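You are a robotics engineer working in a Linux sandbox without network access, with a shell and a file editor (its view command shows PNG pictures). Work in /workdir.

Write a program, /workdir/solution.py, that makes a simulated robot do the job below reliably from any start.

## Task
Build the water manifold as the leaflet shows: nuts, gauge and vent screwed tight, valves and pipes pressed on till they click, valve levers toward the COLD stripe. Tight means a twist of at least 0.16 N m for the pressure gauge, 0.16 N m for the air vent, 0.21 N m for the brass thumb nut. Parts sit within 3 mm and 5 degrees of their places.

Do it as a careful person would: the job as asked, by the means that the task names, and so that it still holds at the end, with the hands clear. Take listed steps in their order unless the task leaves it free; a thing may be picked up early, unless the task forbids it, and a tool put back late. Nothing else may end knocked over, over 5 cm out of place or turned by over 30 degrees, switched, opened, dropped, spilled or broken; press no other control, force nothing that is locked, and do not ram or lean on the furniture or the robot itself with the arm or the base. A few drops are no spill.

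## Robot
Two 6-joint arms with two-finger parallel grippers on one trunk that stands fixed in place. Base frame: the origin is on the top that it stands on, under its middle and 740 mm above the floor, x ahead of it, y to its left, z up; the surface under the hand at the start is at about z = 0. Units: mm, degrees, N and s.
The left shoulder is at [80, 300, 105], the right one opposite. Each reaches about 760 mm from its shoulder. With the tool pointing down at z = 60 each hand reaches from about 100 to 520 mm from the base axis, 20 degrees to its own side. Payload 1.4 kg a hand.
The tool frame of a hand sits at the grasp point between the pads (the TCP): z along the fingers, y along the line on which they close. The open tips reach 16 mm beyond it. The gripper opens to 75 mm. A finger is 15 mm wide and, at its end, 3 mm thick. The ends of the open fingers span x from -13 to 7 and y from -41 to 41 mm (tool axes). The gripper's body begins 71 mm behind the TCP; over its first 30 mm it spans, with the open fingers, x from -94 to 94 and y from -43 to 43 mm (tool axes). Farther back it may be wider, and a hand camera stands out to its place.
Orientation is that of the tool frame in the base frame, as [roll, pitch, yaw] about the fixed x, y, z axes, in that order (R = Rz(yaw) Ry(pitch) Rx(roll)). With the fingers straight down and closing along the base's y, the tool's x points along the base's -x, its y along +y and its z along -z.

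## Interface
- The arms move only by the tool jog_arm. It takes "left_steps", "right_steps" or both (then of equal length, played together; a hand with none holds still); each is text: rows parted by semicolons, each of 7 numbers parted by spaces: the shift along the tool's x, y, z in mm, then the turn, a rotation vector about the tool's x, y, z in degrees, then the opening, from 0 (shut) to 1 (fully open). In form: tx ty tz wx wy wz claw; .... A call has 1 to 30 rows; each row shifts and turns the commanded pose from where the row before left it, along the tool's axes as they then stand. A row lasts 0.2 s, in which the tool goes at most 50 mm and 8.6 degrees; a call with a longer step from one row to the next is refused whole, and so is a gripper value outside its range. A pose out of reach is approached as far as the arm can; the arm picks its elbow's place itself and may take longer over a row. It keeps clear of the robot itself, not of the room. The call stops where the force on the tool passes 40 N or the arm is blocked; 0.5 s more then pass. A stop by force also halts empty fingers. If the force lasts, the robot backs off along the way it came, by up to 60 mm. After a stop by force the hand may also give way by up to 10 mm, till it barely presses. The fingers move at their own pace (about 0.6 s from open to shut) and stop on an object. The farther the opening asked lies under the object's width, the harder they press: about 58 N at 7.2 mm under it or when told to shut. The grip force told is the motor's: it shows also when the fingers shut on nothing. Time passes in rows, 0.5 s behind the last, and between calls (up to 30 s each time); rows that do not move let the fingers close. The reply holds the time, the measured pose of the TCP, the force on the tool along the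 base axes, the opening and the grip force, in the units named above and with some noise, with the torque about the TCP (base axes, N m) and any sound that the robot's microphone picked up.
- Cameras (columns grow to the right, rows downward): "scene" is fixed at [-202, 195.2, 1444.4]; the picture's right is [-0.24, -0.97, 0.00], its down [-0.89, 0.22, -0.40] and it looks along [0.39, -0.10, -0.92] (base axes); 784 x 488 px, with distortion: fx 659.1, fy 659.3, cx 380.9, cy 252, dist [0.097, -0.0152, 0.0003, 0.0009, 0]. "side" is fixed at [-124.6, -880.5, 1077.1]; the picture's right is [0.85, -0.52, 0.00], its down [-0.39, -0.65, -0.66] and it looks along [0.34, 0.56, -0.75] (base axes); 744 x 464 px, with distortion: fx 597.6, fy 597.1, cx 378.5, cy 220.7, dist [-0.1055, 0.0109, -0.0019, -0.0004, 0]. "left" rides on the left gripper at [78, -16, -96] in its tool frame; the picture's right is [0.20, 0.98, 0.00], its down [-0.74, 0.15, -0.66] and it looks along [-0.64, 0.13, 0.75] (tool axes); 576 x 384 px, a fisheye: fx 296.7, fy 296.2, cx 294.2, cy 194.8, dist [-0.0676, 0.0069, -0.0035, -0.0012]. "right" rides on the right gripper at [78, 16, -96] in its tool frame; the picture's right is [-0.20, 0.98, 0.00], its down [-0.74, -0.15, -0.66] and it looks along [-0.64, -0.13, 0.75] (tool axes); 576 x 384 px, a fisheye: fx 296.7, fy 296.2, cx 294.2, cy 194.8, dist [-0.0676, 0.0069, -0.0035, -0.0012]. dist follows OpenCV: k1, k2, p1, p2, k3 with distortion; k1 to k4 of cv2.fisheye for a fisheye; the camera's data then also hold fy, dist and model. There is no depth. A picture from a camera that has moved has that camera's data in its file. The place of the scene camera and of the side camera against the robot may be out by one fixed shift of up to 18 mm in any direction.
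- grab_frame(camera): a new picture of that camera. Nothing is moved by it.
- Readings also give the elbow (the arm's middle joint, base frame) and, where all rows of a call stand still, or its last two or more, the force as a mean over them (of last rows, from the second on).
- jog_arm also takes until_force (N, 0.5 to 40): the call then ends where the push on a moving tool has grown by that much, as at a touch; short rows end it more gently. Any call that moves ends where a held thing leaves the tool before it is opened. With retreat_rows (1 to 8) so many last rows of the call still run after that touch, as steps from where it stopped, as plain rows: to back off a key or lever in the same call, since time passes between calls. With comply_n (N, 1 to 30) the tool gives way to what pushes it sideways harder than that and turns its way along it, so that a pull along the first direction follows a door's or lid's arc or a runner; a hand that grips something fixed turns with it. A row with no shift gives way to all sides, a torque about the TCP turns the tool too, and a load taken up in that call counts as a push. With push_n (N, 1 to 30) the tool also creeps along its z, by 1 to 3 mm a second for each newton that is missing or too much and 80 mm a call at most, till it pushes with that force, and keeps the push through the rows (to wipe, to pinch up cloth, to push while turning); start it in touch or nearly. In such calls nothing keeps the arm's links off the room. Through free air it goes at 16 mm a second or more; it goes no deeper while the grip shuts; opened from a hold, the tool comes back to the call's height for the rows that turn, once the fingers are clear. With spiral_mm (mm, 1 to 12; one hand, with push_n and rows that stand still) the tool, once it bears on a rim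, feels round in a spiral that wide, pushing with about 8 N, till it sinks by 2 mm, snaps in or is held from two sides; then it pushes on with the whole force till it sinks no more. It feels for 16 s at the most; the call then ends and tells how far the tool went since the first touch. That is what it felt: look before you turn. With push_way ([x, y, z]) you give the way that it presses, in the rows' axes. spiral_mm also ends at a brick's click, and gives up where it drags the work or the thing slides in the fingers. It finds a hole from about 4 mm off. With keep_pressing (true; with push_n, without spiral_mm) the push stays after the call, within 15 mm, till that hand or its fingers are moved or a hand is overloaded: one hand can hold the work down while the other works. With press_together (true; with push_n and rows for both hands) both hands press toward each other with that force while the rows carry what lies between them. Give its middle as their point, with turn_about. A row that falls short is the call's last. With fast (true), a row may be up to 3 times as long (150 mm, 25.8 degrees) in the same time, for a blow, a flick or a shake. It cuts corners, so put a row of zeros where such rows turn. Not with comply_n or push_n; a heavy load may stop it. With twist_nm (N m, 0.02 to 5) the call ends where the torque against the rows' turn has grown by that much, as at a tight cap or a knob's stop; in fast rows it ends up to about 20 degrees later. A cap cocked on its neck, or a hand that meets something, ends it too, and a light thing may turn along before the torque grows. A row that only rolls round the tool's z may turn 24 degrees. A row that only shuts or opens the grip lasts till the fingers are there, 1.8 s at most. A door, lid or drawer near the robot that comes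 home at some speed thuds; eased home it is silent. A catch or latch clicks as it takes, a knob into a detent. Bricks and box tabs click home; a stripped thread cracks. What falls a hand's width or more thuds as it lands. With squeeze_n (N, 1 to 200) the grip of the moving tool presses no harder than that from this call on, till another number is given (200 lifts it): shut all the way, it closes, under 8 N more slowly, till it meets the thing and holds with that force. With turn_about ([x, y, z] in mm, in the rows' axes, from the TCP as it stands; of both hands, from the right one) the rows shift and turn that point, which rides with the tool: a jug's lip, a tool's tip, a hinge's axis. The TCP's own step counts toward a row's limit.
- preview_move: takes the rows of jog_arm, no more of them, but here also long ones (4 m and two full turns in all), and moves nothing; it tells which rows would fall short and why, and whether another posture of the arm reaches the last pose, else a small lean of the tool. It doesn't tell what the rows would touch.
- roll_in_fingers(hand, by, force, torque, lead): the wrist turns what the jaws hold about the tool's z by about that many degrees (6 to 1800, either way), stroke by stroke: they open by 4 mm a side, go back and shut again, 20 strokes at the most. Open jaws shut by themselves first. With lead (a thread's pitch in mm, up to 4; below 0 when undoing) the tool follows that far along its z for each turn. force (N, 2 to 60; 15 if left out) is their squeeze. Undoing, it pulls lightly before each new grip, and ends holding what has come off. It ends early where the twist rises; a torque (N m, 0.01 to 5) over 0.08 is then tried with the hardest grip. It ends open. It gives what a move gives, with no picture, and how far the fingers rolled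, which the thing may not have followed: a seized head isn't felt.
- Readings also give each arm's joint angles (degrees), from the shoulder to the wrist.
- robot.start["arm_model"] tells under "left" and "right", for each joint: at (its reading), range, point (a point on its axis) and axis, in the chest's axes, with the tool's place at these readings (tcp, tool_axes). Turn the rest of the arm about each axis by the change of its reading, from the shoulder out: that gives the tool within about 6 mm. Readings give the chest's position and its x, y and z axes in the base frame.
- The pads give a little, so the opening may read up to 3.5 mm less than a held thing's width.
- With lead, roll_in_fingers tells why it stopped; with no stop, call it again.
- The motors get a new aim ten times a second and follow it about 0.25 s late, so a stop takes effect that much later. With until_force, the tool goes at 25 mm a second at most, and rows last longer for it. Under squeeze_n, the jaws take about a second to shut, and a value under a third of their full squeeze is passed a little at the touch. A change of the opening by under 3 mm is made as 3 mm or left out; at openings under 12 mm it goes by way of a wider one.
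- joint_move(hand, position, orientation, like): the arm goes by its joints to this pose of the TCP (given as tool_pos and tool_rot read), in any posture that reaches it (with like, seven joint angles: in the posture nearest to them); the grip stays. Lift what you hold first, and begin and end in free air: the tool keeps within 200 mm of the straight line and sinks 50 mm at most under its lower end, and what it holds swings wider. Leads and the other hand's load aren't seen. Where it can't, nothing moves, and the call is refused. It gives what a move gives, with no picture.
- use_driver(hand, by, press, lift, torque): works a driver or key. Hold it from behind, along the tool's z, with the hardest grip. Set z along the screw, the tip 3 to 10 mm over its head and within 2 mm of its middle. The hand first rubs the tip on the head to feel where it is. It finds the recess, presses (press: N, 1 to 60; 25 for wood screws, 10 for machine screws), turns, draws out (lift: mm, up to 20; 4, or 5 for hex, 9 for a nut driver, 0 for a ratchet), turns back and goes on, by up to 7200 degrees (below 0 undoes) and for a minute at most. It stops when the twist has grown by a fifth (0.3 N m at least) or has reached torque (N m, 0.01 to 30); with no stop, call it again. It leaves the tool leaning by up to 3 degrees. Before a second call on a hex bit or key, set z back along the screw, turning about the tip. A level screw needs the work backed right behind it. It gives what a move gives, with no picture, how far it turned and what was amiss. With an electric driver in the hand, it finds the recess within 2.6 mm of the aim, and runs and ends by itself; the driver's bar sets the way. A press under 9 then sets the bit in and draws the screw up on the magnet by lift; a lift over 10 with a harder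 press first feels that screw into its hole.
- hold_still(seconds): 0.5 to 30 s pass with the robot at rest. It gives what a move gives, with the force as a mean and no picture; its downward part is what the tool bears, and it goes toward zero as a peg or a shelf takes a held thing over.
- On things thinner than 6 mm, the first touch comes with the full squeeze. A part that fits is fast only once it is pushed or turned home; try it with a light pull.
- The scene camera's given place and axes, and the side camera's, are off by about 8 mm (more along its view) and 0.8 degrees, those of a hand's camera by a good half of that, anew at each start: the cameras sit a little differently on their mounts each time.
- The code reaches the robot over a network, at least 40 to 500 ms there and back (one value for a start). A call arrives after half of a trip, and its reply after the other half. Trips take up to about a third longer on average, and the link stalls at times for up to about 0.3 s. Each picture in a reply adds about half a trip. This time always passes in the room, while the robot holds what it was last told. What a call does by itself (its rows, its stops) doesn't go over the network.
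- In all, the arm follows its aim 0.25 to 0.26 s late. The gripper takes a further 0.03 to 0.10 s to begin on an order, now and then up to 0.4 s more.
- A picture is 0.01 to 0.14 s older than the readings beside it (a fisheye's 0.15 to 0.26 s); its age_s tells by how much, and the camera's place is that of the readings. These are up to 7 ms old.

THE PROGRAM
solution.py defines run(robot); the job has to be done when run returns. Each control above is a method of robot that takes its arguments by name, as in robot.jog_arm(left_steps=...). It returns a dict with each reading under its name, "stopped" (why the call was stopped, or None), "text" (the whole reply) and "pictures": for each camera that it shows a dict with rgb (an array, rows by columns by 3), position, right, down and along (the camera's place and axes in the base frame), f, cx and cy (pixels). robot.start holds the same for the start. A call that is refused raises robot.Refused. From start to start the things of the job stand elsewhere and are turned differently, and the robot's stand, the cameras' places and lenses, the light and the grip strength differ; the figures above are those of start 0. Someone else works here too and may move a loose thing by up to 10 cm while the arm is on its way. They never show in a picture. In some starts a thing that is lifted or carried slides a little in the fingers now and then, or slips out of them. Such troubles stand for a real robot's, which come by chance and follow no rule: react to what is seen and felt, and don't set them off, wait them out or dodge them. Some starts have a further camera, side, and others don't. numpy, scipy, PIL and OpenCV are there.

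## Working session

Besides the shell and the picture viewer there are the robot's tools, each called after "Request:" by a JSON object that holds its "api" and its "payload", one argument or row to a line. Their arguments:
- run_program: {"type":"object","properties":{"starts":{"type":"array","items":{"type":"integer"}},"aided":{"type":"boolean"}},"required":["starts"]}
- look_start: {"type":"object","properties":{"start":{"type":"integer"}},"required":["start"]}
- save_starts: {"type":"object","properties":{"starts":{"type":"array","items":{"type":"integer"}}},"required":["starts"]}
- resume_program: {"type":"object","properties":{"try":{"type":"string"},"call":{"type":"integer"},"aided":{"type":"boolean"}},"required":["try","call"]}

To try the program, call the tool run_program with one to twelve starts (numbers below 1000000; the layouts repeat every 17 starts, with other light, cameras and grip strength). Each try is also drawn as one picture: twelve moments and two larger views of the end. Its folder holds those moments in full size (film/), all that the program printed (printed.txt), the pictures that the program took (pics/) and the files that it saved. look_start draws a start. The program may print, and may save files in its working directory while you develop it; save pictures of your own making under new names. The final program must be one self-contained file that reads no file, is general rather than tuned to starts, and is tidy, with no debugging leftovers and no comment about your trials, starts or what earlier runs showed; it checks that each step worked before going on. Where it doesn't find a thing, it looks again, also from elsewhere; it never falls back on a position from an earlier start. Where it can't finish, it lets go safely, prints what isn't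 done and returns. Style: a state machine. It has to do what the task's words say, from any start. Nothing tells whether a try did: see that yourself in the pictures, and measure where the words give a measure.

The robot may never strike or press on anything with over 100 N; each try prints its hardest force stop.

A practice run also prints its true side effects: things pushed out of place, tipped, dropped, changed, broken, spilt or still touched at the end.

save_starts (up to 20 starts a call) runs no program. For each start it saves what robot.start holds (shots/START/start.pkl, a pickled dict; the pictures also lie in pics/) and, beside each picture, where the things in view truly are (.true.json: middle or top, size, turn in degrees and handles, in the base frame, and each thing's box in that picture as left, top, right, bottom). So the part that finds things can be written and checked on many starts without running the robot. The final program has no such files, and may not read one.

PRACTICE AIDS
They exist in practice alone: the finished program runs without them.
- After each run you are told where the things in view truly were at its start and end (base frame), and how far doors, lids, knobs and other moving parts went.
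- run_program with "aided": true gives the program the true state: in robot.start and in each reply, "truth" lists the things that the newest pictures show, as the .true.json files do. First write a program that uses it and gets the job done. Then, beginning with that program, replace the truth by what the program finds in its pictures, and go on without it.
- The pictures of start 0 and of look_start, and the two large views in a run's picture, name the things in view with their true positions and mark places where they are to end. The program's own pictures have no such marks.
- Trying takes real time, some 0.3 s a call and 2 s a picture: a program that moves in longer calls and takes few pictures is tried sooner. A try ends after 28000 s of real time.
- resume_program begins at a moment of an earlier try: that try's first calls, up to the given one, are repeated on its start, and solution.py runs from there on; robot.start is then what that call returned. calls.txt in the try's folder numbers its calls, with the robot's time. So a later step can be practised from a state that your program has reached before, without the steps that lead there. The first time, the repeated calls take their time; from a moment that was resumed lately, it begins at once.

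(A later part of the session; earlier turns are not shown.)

Request:
{"api": "run_program", "payload": {
  "starts": [320,321,322,323,324,325,326,327,328,329,330,331],
  "aided": true
}}

```text
start 320: the program ran to its end; ended at 1179 s after 523 calls; force stops 0; side effects: none; picture: runs/021_start320/film.png
truly, at the start (base frame, mm): manifold backplate middle [298.0, -16.0, 34.0], turned 2.0 degrees; red banded manifold bar middle [327.0, 134.0, 27.0], turned 172.0 degrees; blue banded manifold bar middle [385.0, 212.0, 27.0], turned 0.0 degrees; clamp bar middle [272.0, 404.0, 6.0], turned 48.0 degrees; clamp bar middle [478.0, 384.0, 18.0], turned 109.0 degrees; brass thumb nut middle [678.0, 146.0, 7.0], turned 107.0 degrees; brass thumb nut middle [453.0, 377.0, 7.0], turned -4.0 degrees; pressure gauge middle [510.0, -458.0, 18.0], turned 108.0 degrees; air vent middle [470.0, -600.0, 15.0], turned -118.0 degrees; red shutoff valve middle [210.0, -314.0, 11.0], turned 25.0 degrees; red shutoff valve middle [229.0, -625.0, 11.0], turned -155.0 degrees; red shutoff valve middle [626.0, -496.0, 11.0], turned -150.0 degrees; blue shutoff valve middle [74.0, -486.0, 11.0], turned 99.0 degrees; blue shutoff valve middle [200.0, -203.0, 11.0], turned -37.0 degrees; blue shutoff valve middle [135.0, -361.0, 11.0], turned 175.0 degrees; red pipe tail middle [373.0, -242.0, 48.0], turned -81.0 degrees
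truly, at the end (base frame, mm): manifold backplate middle [297.0, -16.0, 34.0], turned 2.0 degrees; red banded manifold bar middle [304.0, 22.0, 41.0], turned 2.0 degrees; blue banded manifold bar middle [307.0, -54.0, 41.0], turned 2.0 degrees; clamp bar middle [272.0, 404.0, 6.0], turned 48.0 degrees; clamp bar middle [478.0, 384.0, 18.0], turned 109.0 degrees; brass thumb nut middle [678.0, 146.0, 7.0], turned 107.0 degrees; brass thumb nut middle [453.0, 377.0, 7.0], turned -4.0 degrees; pressure gauge middle [510.0, -458.0, 18.0], turned 108.0 degrees; air vent middle [470.0, -600.0, 15.0], turned -118.0 degrees; red shutoff valve middle [268.0, -144.0, 28.0], turned -30.0 degrees; red shutoff valve middle [211.0, 13.0, 76.0], turned 2.0 degrees; red shutoff valve middle [261.0, -20.0, 17.0], turned -86.0 degrees; blue shutoff valve middle [74.0, -486.0, 11.0], turned 99.0 degrees; blue shutoff valve middle [200.0, -203.0, 11.0], turned -37.0 degrees; blue shutoff valve middle [135.0, -361.0, 11.0], turned 175.0 degrees; red pipe tail middle [373.0, -242.0, 48.0], turned -81.0 degrees

start 321: the program ran to its end; ended at 1154 s after 489 calls; force stops 0; side effects: none; picture: runs/021_start321/film.png
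truly, at the start (base frame, mm): manifold backplate middle [325.0, 50.0, 34.0], turned -90.0 degrees; red banded manifold bar middle [344.0, 280.0, 27.0], turned 0.0 degrees; blue banded manifold bar middle [337.0, 334.0, 27.0], turned 2.0 degrees; clamp bar middle [569.0, 451.0, 6.0], turned -124.0 degrees; clamp bar middle [271.0, 561.0, 6.0], turned 108.0 degrees; brass thumb nut middle [459.0, 210.0, 7.0], turned -53.0 degrees; brass thumb nut middle [455.0, 132.0, 7.0], turned 22.0 degrees; pressure gauge middle [294.0, -351.0, 18.0], turned -26.0 degrees; air vent middle [512.0, -345.0, 19.0], turned 22.0 degrees; red shutoff valve middle [498.0, -57.0, 11.0], turned 6.0 degrees; red shutoff valve middle [117.0, -122.0, 11.0], turned -115.0 degrees; red shutoff valve middle [580.0, -225.0, 11.0], turned 156.0 degrees; blue shutoff valve middle [184.0, -22.0, 11.0], turned 91.0 degrees; blue shutoff valve middle [214.0, -282.0, 11.0], turned 175.0 degrees; blue shutoff valve middle [237.0, -167.0, 11.0], turned -178.0 degrees; red pipe tail middle [444.0, -179.0, 48.0], turned -88.0 degrees
truly, at the end (base frame, mm): manifold backplate middle [325.0, 50.0, 34.0], turned -90.0 degrees; red banded manifold bar middle [363.0, 40.0, 41.0], turned -90.0 degrees; blue banded manifold bar middle [287.0, 40.0, 41.0], turned -90.0 degrees; clamp bar middle [569.0, 451.0, 6.0], turned -124.0 degrees; clamp bar middle [271.0, 561.0, 6.0], turned 108.0 degrees; brass thumb nut middle [459.0, 210.0, 7.0], turned -53.0 degrees; brass thumb nut middle [455.0, 132.0, 7.0], turned 22.0 degrees; pressure gauge middle [323.0, -2.0, 26.0], turned 174.0 degrees; air vent middle [363.0, -35.0, 76.0], turned -129.0 degrees; red shutoff valve middle [498.0, -57.0, 11.0], turned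 6.0 degrees; red shutoff valve middle [322.0, 47.0, 17.0], turned 6.0 degrees; red shutoff valve middle [580.0, -225.0, 11.0], turned 156.0 degrees; blue shutoff valve middle [184.0, -22.0, 11.0], turned 91.0 degrees; blue shutoff valve middle [214.0, -282.0, 11.0], turned 175.0 degrees; blue shutoff valve middle [237.0, -167.0, 11.0], turned -178.0 degrees; red pipe tail middle [444.0, -179.0, 48.0], turned -88.0 degrees

start 322: the program ran to its end; ended at 1171 s after 471 calls; force stops 0; side effects: none; picture: runs/021_start322/film.png
truly, at the start (base frame, mm): manifold backplate middle [298.0, 33.0, 34.0], turned -92.0 degrees; red banded manifold bar middle [399.0, 235.0, 27.0], turned 0.0 degrees; blue banded manifold bar middle [303.0, 313.0, 27.0], turned -178.0 degrees; clamp bar middle [466.0, 470.0, 6.0], turned 18.0 degrees; clamp bar middle [308.0, 508.0, 6.0], turned -132.0 degrees; brass thumb nut middle [581.0, 419.0, 7.0], turned 15.0 degrees; brass thumb nut middle [318.0, 558.0, 7.0], turned -62.0 degrees; pressure gauge middle [564.0, -458.0, 26.0], turned -91.0 degrees; air vent middle [388.0, -228.0, 15.0], turned -46.0 degrees; red shutoff valve middle [267.0, -410.0, 11.0], turned -178.0 degrees; red shutoff valve middle [448.0, -31.0, 11.0], turned -162.0 degrees; red shutoff valve middle [167.0, -400.0, 11.0], turned 73.0 degrees; blue shutoff valve middle [305.0, -252.0, 11.0], turned -165.0 degrees; blue shutoff valve middle [504.0, -166.0, 11.0], turned 65.0 degrees; blue shutoff valve middle [119.0, 13.0, 11.0], turned 144.0 degrees; red pipe tail middle [481.0, -269.0, 48.0], turned -76.0 degrees
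truly, at the end (base frame, mm): manifold backplate middle [298.0, 33.0, 34.0], turned -92.0 degrees; red banded manifold bar middle [335.0, 22.0, 41.0], turned -92.0 degrees; blue banded manifold bar middle [260.0, 25.0, 41.0], turned -92.0 degrees; clamp bar middle [308.0, -25.0, 53.0], turned 178.0 degrees; clamp bar middle [299.0, 90.0, 48.0], turned 91.0 degrees; brass thumb nut middle [291.0, 104.0, 19.0], turned 180.0 degrees; brass thumb nut middle [433.0, -100.0, 13.0], turned 169.0 degrees; pressure gauge middle [564.0, -458.0, 26.0], turned -91.0 degrees; air vent middle [388.0, -228.0, 15.0], turned -46.0 degrees; red shutoff valve middle [267.0, -410.0, 11.0], turned -178.0 degrees; red shutoff valve middle [448.0, -31.0, 11.0], turned -162.0 degrees; red shutoff valve middle [167.0, -400.0, 11.0], turned 73.0 degrees; blue shutoff valve middle [305.0, -252.0, 11.0], turned -165.0 degrees; blue shutoff valve middle [504.0, -166.0, 11.0], turned 65.0 degrees; blue shutoff valve middle [119.0, 13.0, 11.0], turned 144.0 degrees; red pipe tail middle [481.0, -269.0, 48.0], turned -76.0 degrees

start 323: the program ran to its end; ended at 1160 s after 626 calls; force stops 0; side effects: none; picture: runs/021_start323/film.png
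truly, at the start (base frame, mm): manifold backplate middle [319.0, 36.0, 34.0], turned -92.0 degrees; red banded manifold bar middle [351.0, 292.0, 27.0], turned 1.0 degrees; blue banded manifold bar middle [465.0, 353.0, 27.0], turned -3.0 degrees; clamp bar middle [350.0, 573.0, 10.0], turned -142.0 degrees; clamp bar middle [462.0, 120.0, 6.0], turned -22.0 degrees; brass thumb nut middle [609.0, 419.0, 7.0], turned -86.0 degrees; brass thumb nut middle [497.0, 91.0, 7.0], turned 31.0 degrees; pressure gauge middle [318.0, -234.0, 18.0], turned -51.0 degrees; air vent middle [337.0, -370.0, 15.0], turned 118.0 degrees; red shutoff valve middle [484.0, 1.0, 11.0], turned 99.0 degrees; red shutoff valve middle [498.0, -78.0, 11.0], turned 36.0 degrees; red shutoff valve middle [543.0, -433.0, 11.0], turned 8.0 degrees; blue shutoff valve middle [246.0, -237.0, 11.0], turned 174.0 degrees; blue shutoff valve middle [137.0, -49.0, 11.0], turned -108.0 degrees; blue shutoff valve middle [254.0, -477.0, 11.0], turned 13.0 degrees; red pipe tail middle [439.0, -195.0, 48.0], turned -90.0 degrees
truly, at the end (base frame, mm): manifold backplate middle [319.0, 36.0, 34.0], turned -92.0 degrees; red banded manifold bar middle [357.0, 25.0, 41.0], turned -92.0 degrees; blue banded manifold bar middle [280.0, 28.0, 41.0], turned -92.0 degrees; clamp bar middle [350.0, 573.0, 10.0], turned -142.0 degrees; clamp bar middle [462.0, 120.0, 6.0], turned -22.0 degrees; brass thumb nut middle [609.0, 419.0, 7.0], turned -86.0 degrees; brass thumb nut middle [497.0, 91.0, 7.0], turned 31.0 degrees; pressure gauge middle [318.0, -234.0, 18.0], turned -51.0 degrees; air vent middle [337.0, -370.0, 15.0], turned 118.0 degrees; red shutoff valve middle [321.0, 86.0, 17.0], turned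 -2.0 degrees; red shutoff valve middle [251.0, -186.0, 11.0], turned -90.0 degrees; red shutoff valve middle [543.0, -433.0, 11.0], turned 8.0 degrees; blue shutoff valve middle [321.0, 375.0, 11.0], turned 33.0 degrees; blue shutoff valve middle [185.0, 577.0, 28.0], turned -58.0 degrees; blue shutoff valve middle [276.0, 65.0, 76.0], turned -91.0 degrees; red pipe tail middle [439.0, -195.0, 48.0], turned -90.0 degrees

start 324: the program ran to its end; ended at 1156 s after 552 calls; force stops 0; side effects: none; picture: runs/021_start324/film.png
truly, at the start (base frame, mm): manifold backplate middle [301.0, 95.0, 34.0], turned -89.0 degrees; red banded manifold bar middle [435.0, 344.0, 27.0], turned -1.0 degrees; blue banded manifold bar middle [462.0, 414.0, 27.0], turned 0.0 degrees; clamp bar middle [422.0, 560.0, 17.0], turned 136.0 degrees; clamp bar middle [481.0, 234.0, 6.0], turned 163.0 degrees; brass thumb nut middle [301.0, 599.0, 7.0], turned -146.0 degrees; brass thumb nut middle [653.0, 512.0, 7.0], turned 95.0 degrees; pressure gauge middle [191.0, -301.0, 18.0], turned 116.0 degrees; air vent middle [485.0, -205.0, 23.0], turned 152.0 degrees; red shutoff valve middle [205.0, -146.0, 11.0], turned -115.0 degrees; red shutoff valve middle [138.0, 111.0, 11.0], turned 69.0 degrees; red shutoff valve middle [578.0, -236.0, 11.0], turned -101.0 degrees; blue shutoff valve middle [471.0, 63.0, 11.0], turned -53.0 degrees; blue shutoff valve middle [478.0, -73.0, 11.0], turned -90.0 degrees; blue shutoff valve middle [504.0, -4.0, 11.0], turned 95.0 degrees; red pipe tail middle [439.0, -145.0, 48.0], turned -90.0 degrees
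truly, at the end (base frame, mm): manifold backplate middle [301.0, 95.0, 34.0], turned -89.0 degrees; red banded manifold bar middle [339.0, 87.0, 41.0], turned -89.0 degrees; blue banded manifold bar middle [263.0, 86.0, 41.0], turned -89.0 degrees; clamp bar middle [417.0, 569.0, 11.0], turned 123.0 degrees; clamp bar middle [481.0, 234.0, 6.0], turned 163.0 degrees; brass thumb nut middle [301.0, 599.0, 7.0], turned -146.0 degrees; brass thumb nut middle [653.0, 512.0, 7.0], turned 95.0 degrees; pressure gauge middle [191.0, -301.0, 18.0], turned 116.0 degrees; air vent middle [485.0, -205.0, 23.0], turned 152.0 degrees; red shutoff valve middle [331.0, 180.0, 76.0], turned -90.0 degrees; red shutoff valve middle [302.0, 118.0, 31.0], turned -154.0 degrees; red shutoff valve middle [333.0, 124.0, 78.0], turned -89.0 degrees; blue shutoff valve middle [181.0, -39.0, 28.0], turned -30.0 degrees; blue shutoff valve middle [478.0, -73.0, 11.0], turned -90.0 degrees; blue shutoff valve middle [504.0, -4.0, 11.0], turned 95.0 degrees; red pipe tail middle [439.0, -145.0, 48.0], turned -90.0 degrees

start 325: the program ran to its end; ended at 1180 s after 555 calls; force stops 0; side effects: mf gauge was dropped, not set down; mf vent was dropped, not set down; picture: runs/021_start325/film.png
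truly, at the start (base frame, mm): manifold backplate middle [325.0, 50.0, 34.0], turned -90.0 degrees; red banded manifold bar middle [423.0, 296.0, 27.0], turned 0.0 degrees; blue banded manifold bar middle [445.0, 362.0, 27.0], turned -3.0 degrees; clamp bar middle [289.0, 609.0, 18.0], turned 88.0 degrees; clamp bar middle [173.0, 212.0, 6.0], turned -37.0 degrees; brass thumb nut middle [265.0, 616.0, 7.0], turned -153.0 degrees; brass thumb nut middle [466.0, 453.0, 7.0], turned -94.0 degrees; pressure gauge middle [260.0, -171.0, 18.0], turned -128.0 degrees; air vent middle [511.0, -207.0, 17.0], turned -11.0 degrees; red shutoff valve middle [131.0, 41.0, 11.0], turned -1.0 degrees; red shutoff valve middle [453.0, 73.0, 11.0], turned -141.0 degrees; red shutoff valve middle [306.0, -302.0, 11.0], turned 119.0 degrees; blue shutoff valve middle [505.0, -90.0, 11.0], turned -131.0 degrees; blue shutoff valve middle [331.0, -448.0, 11.0], turned 23.0 degrees; blue shutoff valve middle [152.0, -291.0, 11.0], turned 126.0 degrees; red pipe tail middle [439.0, -195.0, 48.0], turned -90.0 degrees
truly, at the end (base frame, mm): manifold backplate middle [325.0, 50.0, 34.0], turned -90.0 degrees; red banded manifold bar middle [363.0, 42.0, 41.0], turned -90.0 degrees; blue banded manifold bar middle [287.0, 40.0, 41.0], turned -90.0 degrees; clamp bar middle [289.0, 609.0, 18.0], turned 88.0 degrees; clamp bar middle [173.0, 212.0, 6.0], turned -37.0 degrees; brass thumb nut middle [265.0, 616.0, 7.0], turned -153.0 degrees; brass thumb nut middle [466.0, 453.0, 7.0], turned -94.0 degrees; pressure gauge middle [287.0, -35.0, 66.0], turned 29.0 degrees; air vent middle [363.0, -33.0, 76.0], turned 74.0 degrees; red shutoff valve middle [131.0, 41.0, 11.0], turned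 -1.0 degrees; red shutoff valve middle [225.0, -203.0, 11.0], turned -150.0 degrees; blue shutoff valve middle [505.0, -90.0, 11.0], turned -131.0 degrees; blue shutoff valve middle [331.0, -448.0, 11.0], turned 23.0 degrees; blue shutoff valve middle [152.0, -291.0, 11.0], turned 126.0 degrees; red pipe tail middle [439.0, -195.0, 48.0], turned -90.0 degrees; red pipe tail middle [439.0, -250.0, 48.0], turned -90.0 degrees

start 326: the program ran to its end; ended at 1161 s after 524 calls; force stops 0; side effects: none; picture: runs/021_start326/film.png
truly, at the start (base frame, mm): manifold backplate middle [320.0, -328.0, 34.0], turned 179.0 degrees; red banded manifold bar middle [196.0, -129.0, 27.0], turned 167.0 degrees; blue banded manifold bar middle [311.0, -22.0, 27.0], turned 6.0 degrees; clamp bar middle [402.0, 208.0, 16.0], turned -102.0 degrees; clamp bar middle [519.0, 133.0, 6.0], turned 157.0 degrees; brass thumb nut middle [218.0, 91.0, 7.0], turned -115.0 degrees; brass thumb nut middle [367.0, 225.0, 7.0], turned 18.0 degrees; pressure gauge middle [462.0, -632.0, 26.0], turned -174.0 degrees; air vent middle [371.0, -466.0, 15.0], turned -74.0 degrees; red shutoff valve middle [415.0, -813.0, 11.0], turned 123.0 degrees; red shutoff valve middle [215.0, -478.0, 11.0], turned -24.0 degrees; red shutoff valve middle [560.0, -777.0, 11.0], turned -41.0 degrees; blue shutoff valve middle [188.0, -772.0, 11.0], turned -172.0 degrees; blue shutoff valve middle [173.0, -648.0, 11.0], turned -114.0 degrees; blue shutoff valve middle [601.0, -537.0, 11.0], turned 84.0 degrees; red pipe tail middle [418.0, -543.0, 48.0], turned -91.0 degrees
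truly, at the end (base frame, mm): manifold backplate middle [320.0, -328.0, 34.0], turned 179.0 degrees; red banded manifold bar middle [312.0, -365.0, 41.0], turned 179.0 degrees; blue banded manifold bar middle [313.0, -290.0, 41.0], turned 179.0 degrees; clamp bar middle [288.0, -480.0, 6.0], turned -31.0 degrees; clamp bar middle [216.0, -307.0, 52.0], turned -7.0 degrees; brass thumb nut middle [292.0, -177.0, 7.0], turned 46.0 degrees; brass thumb nut middle [367.0, 225.0, 7.0], turned 18.0 degrees; pressure gauge middle [462.0, -632.0, 26.0], turned -174.0 degrees; air vent middle [371.0, -466.0, 15.0], turned -74.0 degrees; red shutoff valve middle [415.0, -813.0, 11.0], turned 123.0 degrees; red shutoff valve middle [297.0, -328.0, 34.0], turned 125.0 degrees; red shutoff valve middle [560.0, -777.0, 11.0], turned -41.0 degrees; blue shutoff valve middle [188.0, -772.0, 11.0], turned -172.0 degrees; blue shutoff valve middle [173.0, -648.0, 11.0], turned -114.0 degrees; blue shutoff valve middle [601.0, -537.0, 11.0], turned 84.0 degrees; red pipe tail middle [418.0, -543.0, 48.0], turned -91.0 degrees

start 327: the program ran to its end; ended at 1157 s after 570 calls; force stops 0; side effects: none; picture: runs/021_start327/film.png
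truly, at the start (base frame, mm): manifold backplate middle [330.0, 104.0, 34.0], turned -89.0 degrees; red banded manifold bar middle [338.0, 350.0, 27.0], turned -9.0 degrees; blue banded manifold bar middle [580.0, 478.0, 27.0], turned 20.0 degrees; clamp bar middle [159.0, 475.0, 6.0], turned -155.0 degrees; clamp bar middle [293.0, 613.0, 6.0], turned -70.0 degrees; brass thumb nut middle [526.0, 241.0, 7.0], turned 172.0 degrees; brass thumb nut middle [470.0, 249.0, 7.0], turned -98.0 degrees; pressure gauge middle [164.0, -387.0, 18.0], turned -160.0 degrees; air vent middle [393.0, -399.0, 15.0], turned 96.0 degrees; red shutoff valve middle [518.0, 149.0, 11.0], turned -33.0 degrees; red shutoff valve middle [104.0, 37.0, 11.0], turned 101.0 degrees; red shutoff valve middle [512.0, 48.0, 11.0], turned 33.0 degrees; blue shutoff valve middle [225.0, -147.0, 11.0], turned 99.0 degrees; blue shutoff valve middle [143.0, -199.0, 11.0], turned 117.0 degrees; blue shutoff valve middle [170.0, -275.0, 11.0], turned 62.0 degrees; red pipe tail middle [439.0, -145.0, 48.0], turned -90.0 degrees
truly, at the end (base frame, mm): manifold backplate middle [330.0, 104.0, 34.0], turned -89.0 degrees; red banded manifold bar middle [369.0, 94.0, 41.0], turned -89.0 degrees; blue banded manifold bar middle [292.0, 95.0, 41.0], turned -89.0 degrees; clamp bar middle [159.0, 475.0, 6.0], turned -155.0 degrees; clamp bar middle [293.0, 613.0, 6.0], turned -70.0 degrees; brass thumb nut middle [526.0, 241.0, 7.0], turned 172.0 degrees; brass thumb nut middle [470.0, 249.0, 7.0], turned -98.0 degrees; pressure gauge middle [164.0, -387.0, 18.0], turned -160.0 degrees; air vent middle [393.0, -399.0, 15.0], turned 96.0 degrees; red shutoff valve middle [362.0, 131.0, 76.0],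 turned -89.0 degrees; red shutoff valve middle [349.0, 436.0, 28.0], turned 149.0 degrees; red shutoff valve middle [512.0, 48.0, 11.0], turned 33.0 degrees; blue shutoff valve middle [454.0, 441.0, 11.0], turned 0.0 degrees; blue shutoff valve middle [327.0, 127.0, 17.0], turned 3.0 degrees; blue shutoff valve middle [286.0, 132.0, 76.0], turned -88.0 degrees; red pipe tail middle [438.0, -145.0, 48.0], turned -90.0 degrees

start 328: the program ran to its end; ended at 1161 s after 516 calls; force stops 0; side effects: none; picture: runs/021_start328/film.png
truly, at the start (base frame, mm): manifold backplate middle [380.0, 117.0, 34.0], turned -66.0 degrees; red banded manifold bar middle [357.0, 349.0, 27.0], turned -1.0 degrees; blue banded manifold bar middle [399.0, 405.0, 27.0], turned 0.0 degrees; clamp bar middle [547.0, 468.0, 6.0], turned -65.0 degrees; clamp bar middle [102.0, 528.0, 6.0], turned -178.0 degrees; brass thumb nut middle [393.0, 588.0, 7.0], turned 146.0 degrees; brass thumb nut middle [209.0, 298.0, 7.0], turned -93.0 degrees; pressure gauge middle [552.0, -159.0, 18.0], turned -39.0 degrees; air vent middle [513.0, -289.0, 15.0], turned 38.0 degrees; red shutoff valve middle [629.0, -230.0, 11.0], turned -20.0 degrees; red shutoff valve middle [396.0, -402.0, 11.0], turned 81.0 degrees; red shutoff valve middle [312.0, -396.0, 11.0], turned 36.0 degrees; blue shutoff valve middle [319.0, -116.0, 11.0], turned -122.0 degrees; blue shutoff valve middle [285.0, -294.0, 11.0], turned -120.0 degrees; blue shutoff valve middle [282.0, -195.0, 11.0], turned 136.0 degrees; red pipe tail middle [439.0, -145.0, 48.0], turned -90.0 degrees
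truly, at the end (base frame, mm): manifold backplate middle [380.0, 117.0, 34.0], turned -66.0 degrees; red banded manifold bar middle [418.0, 125.0, 41.0], turned -66.0 degrees; blue banded manifold bar middle [349.0, 93.0, 41.0], turned -66.0 degrees; clamp bar middle [547.0, 468.0, 6.0], turned -65.0 degrees; clamp bar middle [102.0, 528.0, 6.0], turned -178.0 degrees; brass thumb nut middle [393.0, 588.0, 7.0], turned 146.0 degrees; brass thumb nut middle [209.0, 298.0, 7.0], turned -93.0 degrees; pressure gauge middle [552.0, -159.0, 18.0], turned -39.0 degrees; air vent middle [513.0, -289.0, 15.0], turned 38.0 degrees; red shutoff valve middle [629.0, -230.0, 11.0], turned -20.0 degrees; red shutoff valve middle [375.0, 208.0, 76.0], turned -66.0 degrees; red shutoff valve middle [398.0, 156.0, 76.0], turned -65.0 degrees; blue shutoff valve middle [319.0, -116.0, 11.0], turned -122.0 degrees; blue shutoff valve middle [285.0, -294.0, 11.0], turned -120.0 degrees; blue shutoff valve middle [282.0, -195.0, 11.0], turned 136.0 degrees; red pipe tail middle [439.0, -145.0, 48.0], turned -90.0 degrees

start 329: the program ran to its end; ended at 1173 s after 492 calls; force stops 0; side effects: none; picture: runs/021_start329/film.png
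truly, at the start (base frame, mm): manifold backplate middle [325.0, 100.0, 34.0], turned -90.0 degrees; red banded manifold bar middle [448.0, 356.0, 27.0], turned 0.0 degrees; blue banded manifold bar middle [396.0, 412.0, 27.0], turned 1.0 degrees; clamp bar middle [464.0, 471.0, 6.0], turned 92.0 degrees; clamp bar middle [311.0, 577.0, 19.0], turned 175.0 degrees; brass thumb nut middle [626.0, 410.0, 7.0], turned 73.0 degrees; brass thumb nut middle [381.0, 610.0, 7.0], turned -17.0 degrees; pressure gauge middle [529.0, -200.0, 18.0], turned -145.0 degrees; air vent middle [478.0, -272.0, 23.0], turned -164.0 degrees; red shutoff valve middle [607.0, -270.0, 11.0], turned 157.0 degrees; red shutoff valve middle [283.0, -231.0, 11.0], turned -149.0 degrees; red shutoff valve middle [168.0, 128.0, 11.0], turned 70.0 degrees; blue shutoff valve middle [543.0, -277.0, 11.0], turned -12.0 degrees; blue shutoff valve middle [472.0, -76.0, 11.0], turned -82.0 degrees; blue shutoff valve middle [158.0, -118.0, 11.0], turned 86.0 degrees; red pipe tail middle [439.0, -145.0, 48.0], turned -90.0 degrees
truly, at the end (base frame, mm): manifold backplate middle [325.0, 100.0, 34.0], turned -90.0 degrees; red banded manifold bar middle [363.0, 92.0, 41.0], turned -90.0 degrees; blue banded manifold bar middle [287.0, 90.0, 41.0], turned -90.0 degrees; clamp bar middle [464.0, 471.0, 6.0], turned 92.0 degrees; clamp bar middle [311.0, 577.0, 19.0], turned 175.0 degrees; brass thumb nut middle [626.0, 410.0, 7.0], turned 73.0 degrees; brass thumb nut middle [381.0, 610.0, 7.0], turned -17.0 degrees; pressure gauge middle [287.0, 15.0, 70.0], turned -48.0 degrees; air vent middle [363.0, 17.0, 76.0], turned -89.0 degrees; red shutoff valve middle [607.0, -270.0, 11.0], turned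 157.0 degrees; red shutoff valve middle [283.0, -231.0, 11.0], turned -149.0 degrees; red shutoff valve middle [168.0, 128.0, 11.0], turned 70.0 degrees; blue shutoff valve middle [543.0, -277.0, 11.0], turned -12.0 degrees; blue shutoff valve middle [472.0, -76.0, 11.0], turned -82.0 degrees; blue shutoff valve middle [158.0, -118.0, 11.0], turned 86.0 degrees; red pipe tail middle [434.0, -148.0, 48.0], turned -94.0 degrees

start 330: the program ran to its end; ended at 1162 s after 474 calls; force stops 0; side effects: none; picture: runs/021_start330/film.png
truly, at the start (base frame, mm): manifold backplate middle [335.0, -190.0, 34.0], turned -177.0 degrees; red banded manifold bar middle [261.0, 136.0, 27.0], turned 176.0 degrees; blue banded manifold bar middle [358.0, 209.0, 27.0], turned 1.0 degrees; clamp bar middle [399.0, 390.0, 6.0], turned 89.0 degrees; clamp bar middle [214.0, 274.0, 15.0], turned 67.0 degrees; brass thumb nut middle [429.0, 310.0, 7.0], turned 66.0 degrees; brass thumb nut middle [227.0, 50.0, 7.0], turned 173.0 degrees; pressure gauge middle [532.0, -364.0, 18.0], turned 24.0 degrees; air vent middle [473.0, -629.0, 15.0], turned -41.0 degrees; red shutoff valve middle [396.0, -676.0, 11.0], turned -172.0 degrees; red shutoff valve middle [656.0, -555.0, 11.0], turned 127.0 degrees; red shutoff valve middle [281.0, -579.0, 11.0], turned -176.0 degrees; blue shutoff valve middle [203.0, -34.0, 11.0], turned -142.0 degrees; blue shutoff valve middle [206.0, -432.0, 11.0], turned -19.0 degrees; blue shutoff valve middle [609.0, -365.0, 11.0], turned 48.0 degrees; red pipe tail middle [419.0, -355.0, 48.0], turned -87.0 degrees
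truly, at the end (base frame, mm): manifold backplate middle [335.0, -190.0, 34.0], turned -177.0 degrees; red banded manifold bar middle [327.0, -228.0, 41.0], turned -177.0 degrees; blue banded manifold bar middle [323.0, -152.0, 41.0], turned -177.0 degrees; clamp bar middle [340.0, -191.0, 60.0], turned 5.0 degrees; clamp bar middle [331.0, -188.0, 48.0], turned -172.0 degrees; brass thumb nut middle [429.0, 310.0, 7.0], turned 66.0 degrees; brass thumb nut middle [289.0, -397.0, 7.0], turned -104.0 degrees; pressure gauge middle [532.0, -364.0, 18.0], turned 24.0 degrees; air vent middle [473.0, -629.0, 15.0], turned -41.0 degrees; red shutoff valve middle [396.0, -676.0, 11.0], turned -172.0 degrees; red shutoff valve middle [656.0, -555.0, 11.0], turned 127.0 degrees; red shutoff valve middle [281.0, -579.0, 11.0], turned -176.0 degrees; blue shutoff valve middle [203.0, -34.0, 11.0], turned -142.0 degrees; blue shutoff valve middle [206.0, -432.0, 11.0], turned -19.0 degrees; blue shutoff valve middle [609.0, -365.0, 11.0], turned 48.0 degrees; red pipe tail middle [419.0, -355.0, 48.0], turned -87.0 degrees

start 331: the program ran to its end; ended at 1156 s after 555 calls; force stops 0; side effects: none; picture: runs/021_start331/film.png
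truly, at the start (base frame, mm): manifold backplate middle [165.0, 30.0, 34.0], turned 92.0 degrees; red banded manifold bar middle [293.0, 245.0, 27.0], turned 175.0 degrees; blue banded manifold bar middle [399.0, 305.0, 27.0], turned 0.0 degrees; clamp bar middle [397.0, 497.0, 6.0], turned -92.0 degrees; clamp bar middle [451.0, 410.0, 11.0], turned 176.0 degrees; brass thumb nut middle [119.0, 397.0, 7.0], turned 58.0 degrees; brass thumb nut middle [481.0, 404.0, 7.0], turned -69.0 degrees; pressure gauge middle [544.0, -365.0, 18.0], turned 145.0 degrees; air vent middle [335.0, -427.0, 15.0], turned -39.0 degrees; red shutoff valve middle [295.0, -227.0, 11.0], turned 33.0 degrees; red shutoff valve middle [230.0, -424.0, 11.0], turned -119.0 degrees; red shutoff valve middle [207.0, -333.0, 11.0], turned 127.0 degrees; blue shutoff valve middle [584.0, -244.0, 11.0], turned 117.0 degrees; blue shutoff valve middle [393.0, -124.0, 11.0], turned 69.0 degrees; blue shutoff valve middle [632.0, -347.0, 11.0], turned 14.0 degrees; red pipe tail middle [439.0, -245.0, 48.0], turned -90.0 degrees
truly, at the end (base frame, mm): manifold backplate middle [165.0, 30.0, 34.0], turned 92.0 degrees; red banded manifold bar middle [127.0, 38.0, 41.0], turned 92.0 degrees; blue banded manifold bar middle [203.0, 41.0, 41.0], turned 92.0 degrees; clamp bar middle [397.0, 497.0, 6.0], turned -92.0 degrees; clamp bar middle [451.0, 410.0, 11.0], turned 176.0 degrees; brass thumb nut middle [119.0, 397.0, 7.0], turned 58.0 degrees; brass thumb nut middle [481.0, 404.0, 7.0], turned -69.0 degrees; pressure gauge middle [544.0, -365.0, 18.0], turned 145.0 degrees; air vent middle [335.0, -427.0, 15.0], turned -39.0 degrees; red shutoff valve middle [295.0, -227.0, 11.0], turned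 33.0 degrees; red shutoff valve middle [168.0, -30.0, 42.0], turned 86.0 degrees; red shutoff valve middle [134.0, 1.0, 76.0], turned 92.0 degrees; blue shutoff valve middle [163.0, -68.0, 34.0], turned 90.0 degrees; blue shutoff valve middle [211.0, 4.0, 76.0], turned 89.0 degrees; blue shutoff valve middle [632.0, -347.0, 11.0], turned 14.0 degrees; red pipe tail middle [439.0, -245.0, 48.0], turned -90.0 degrees
```

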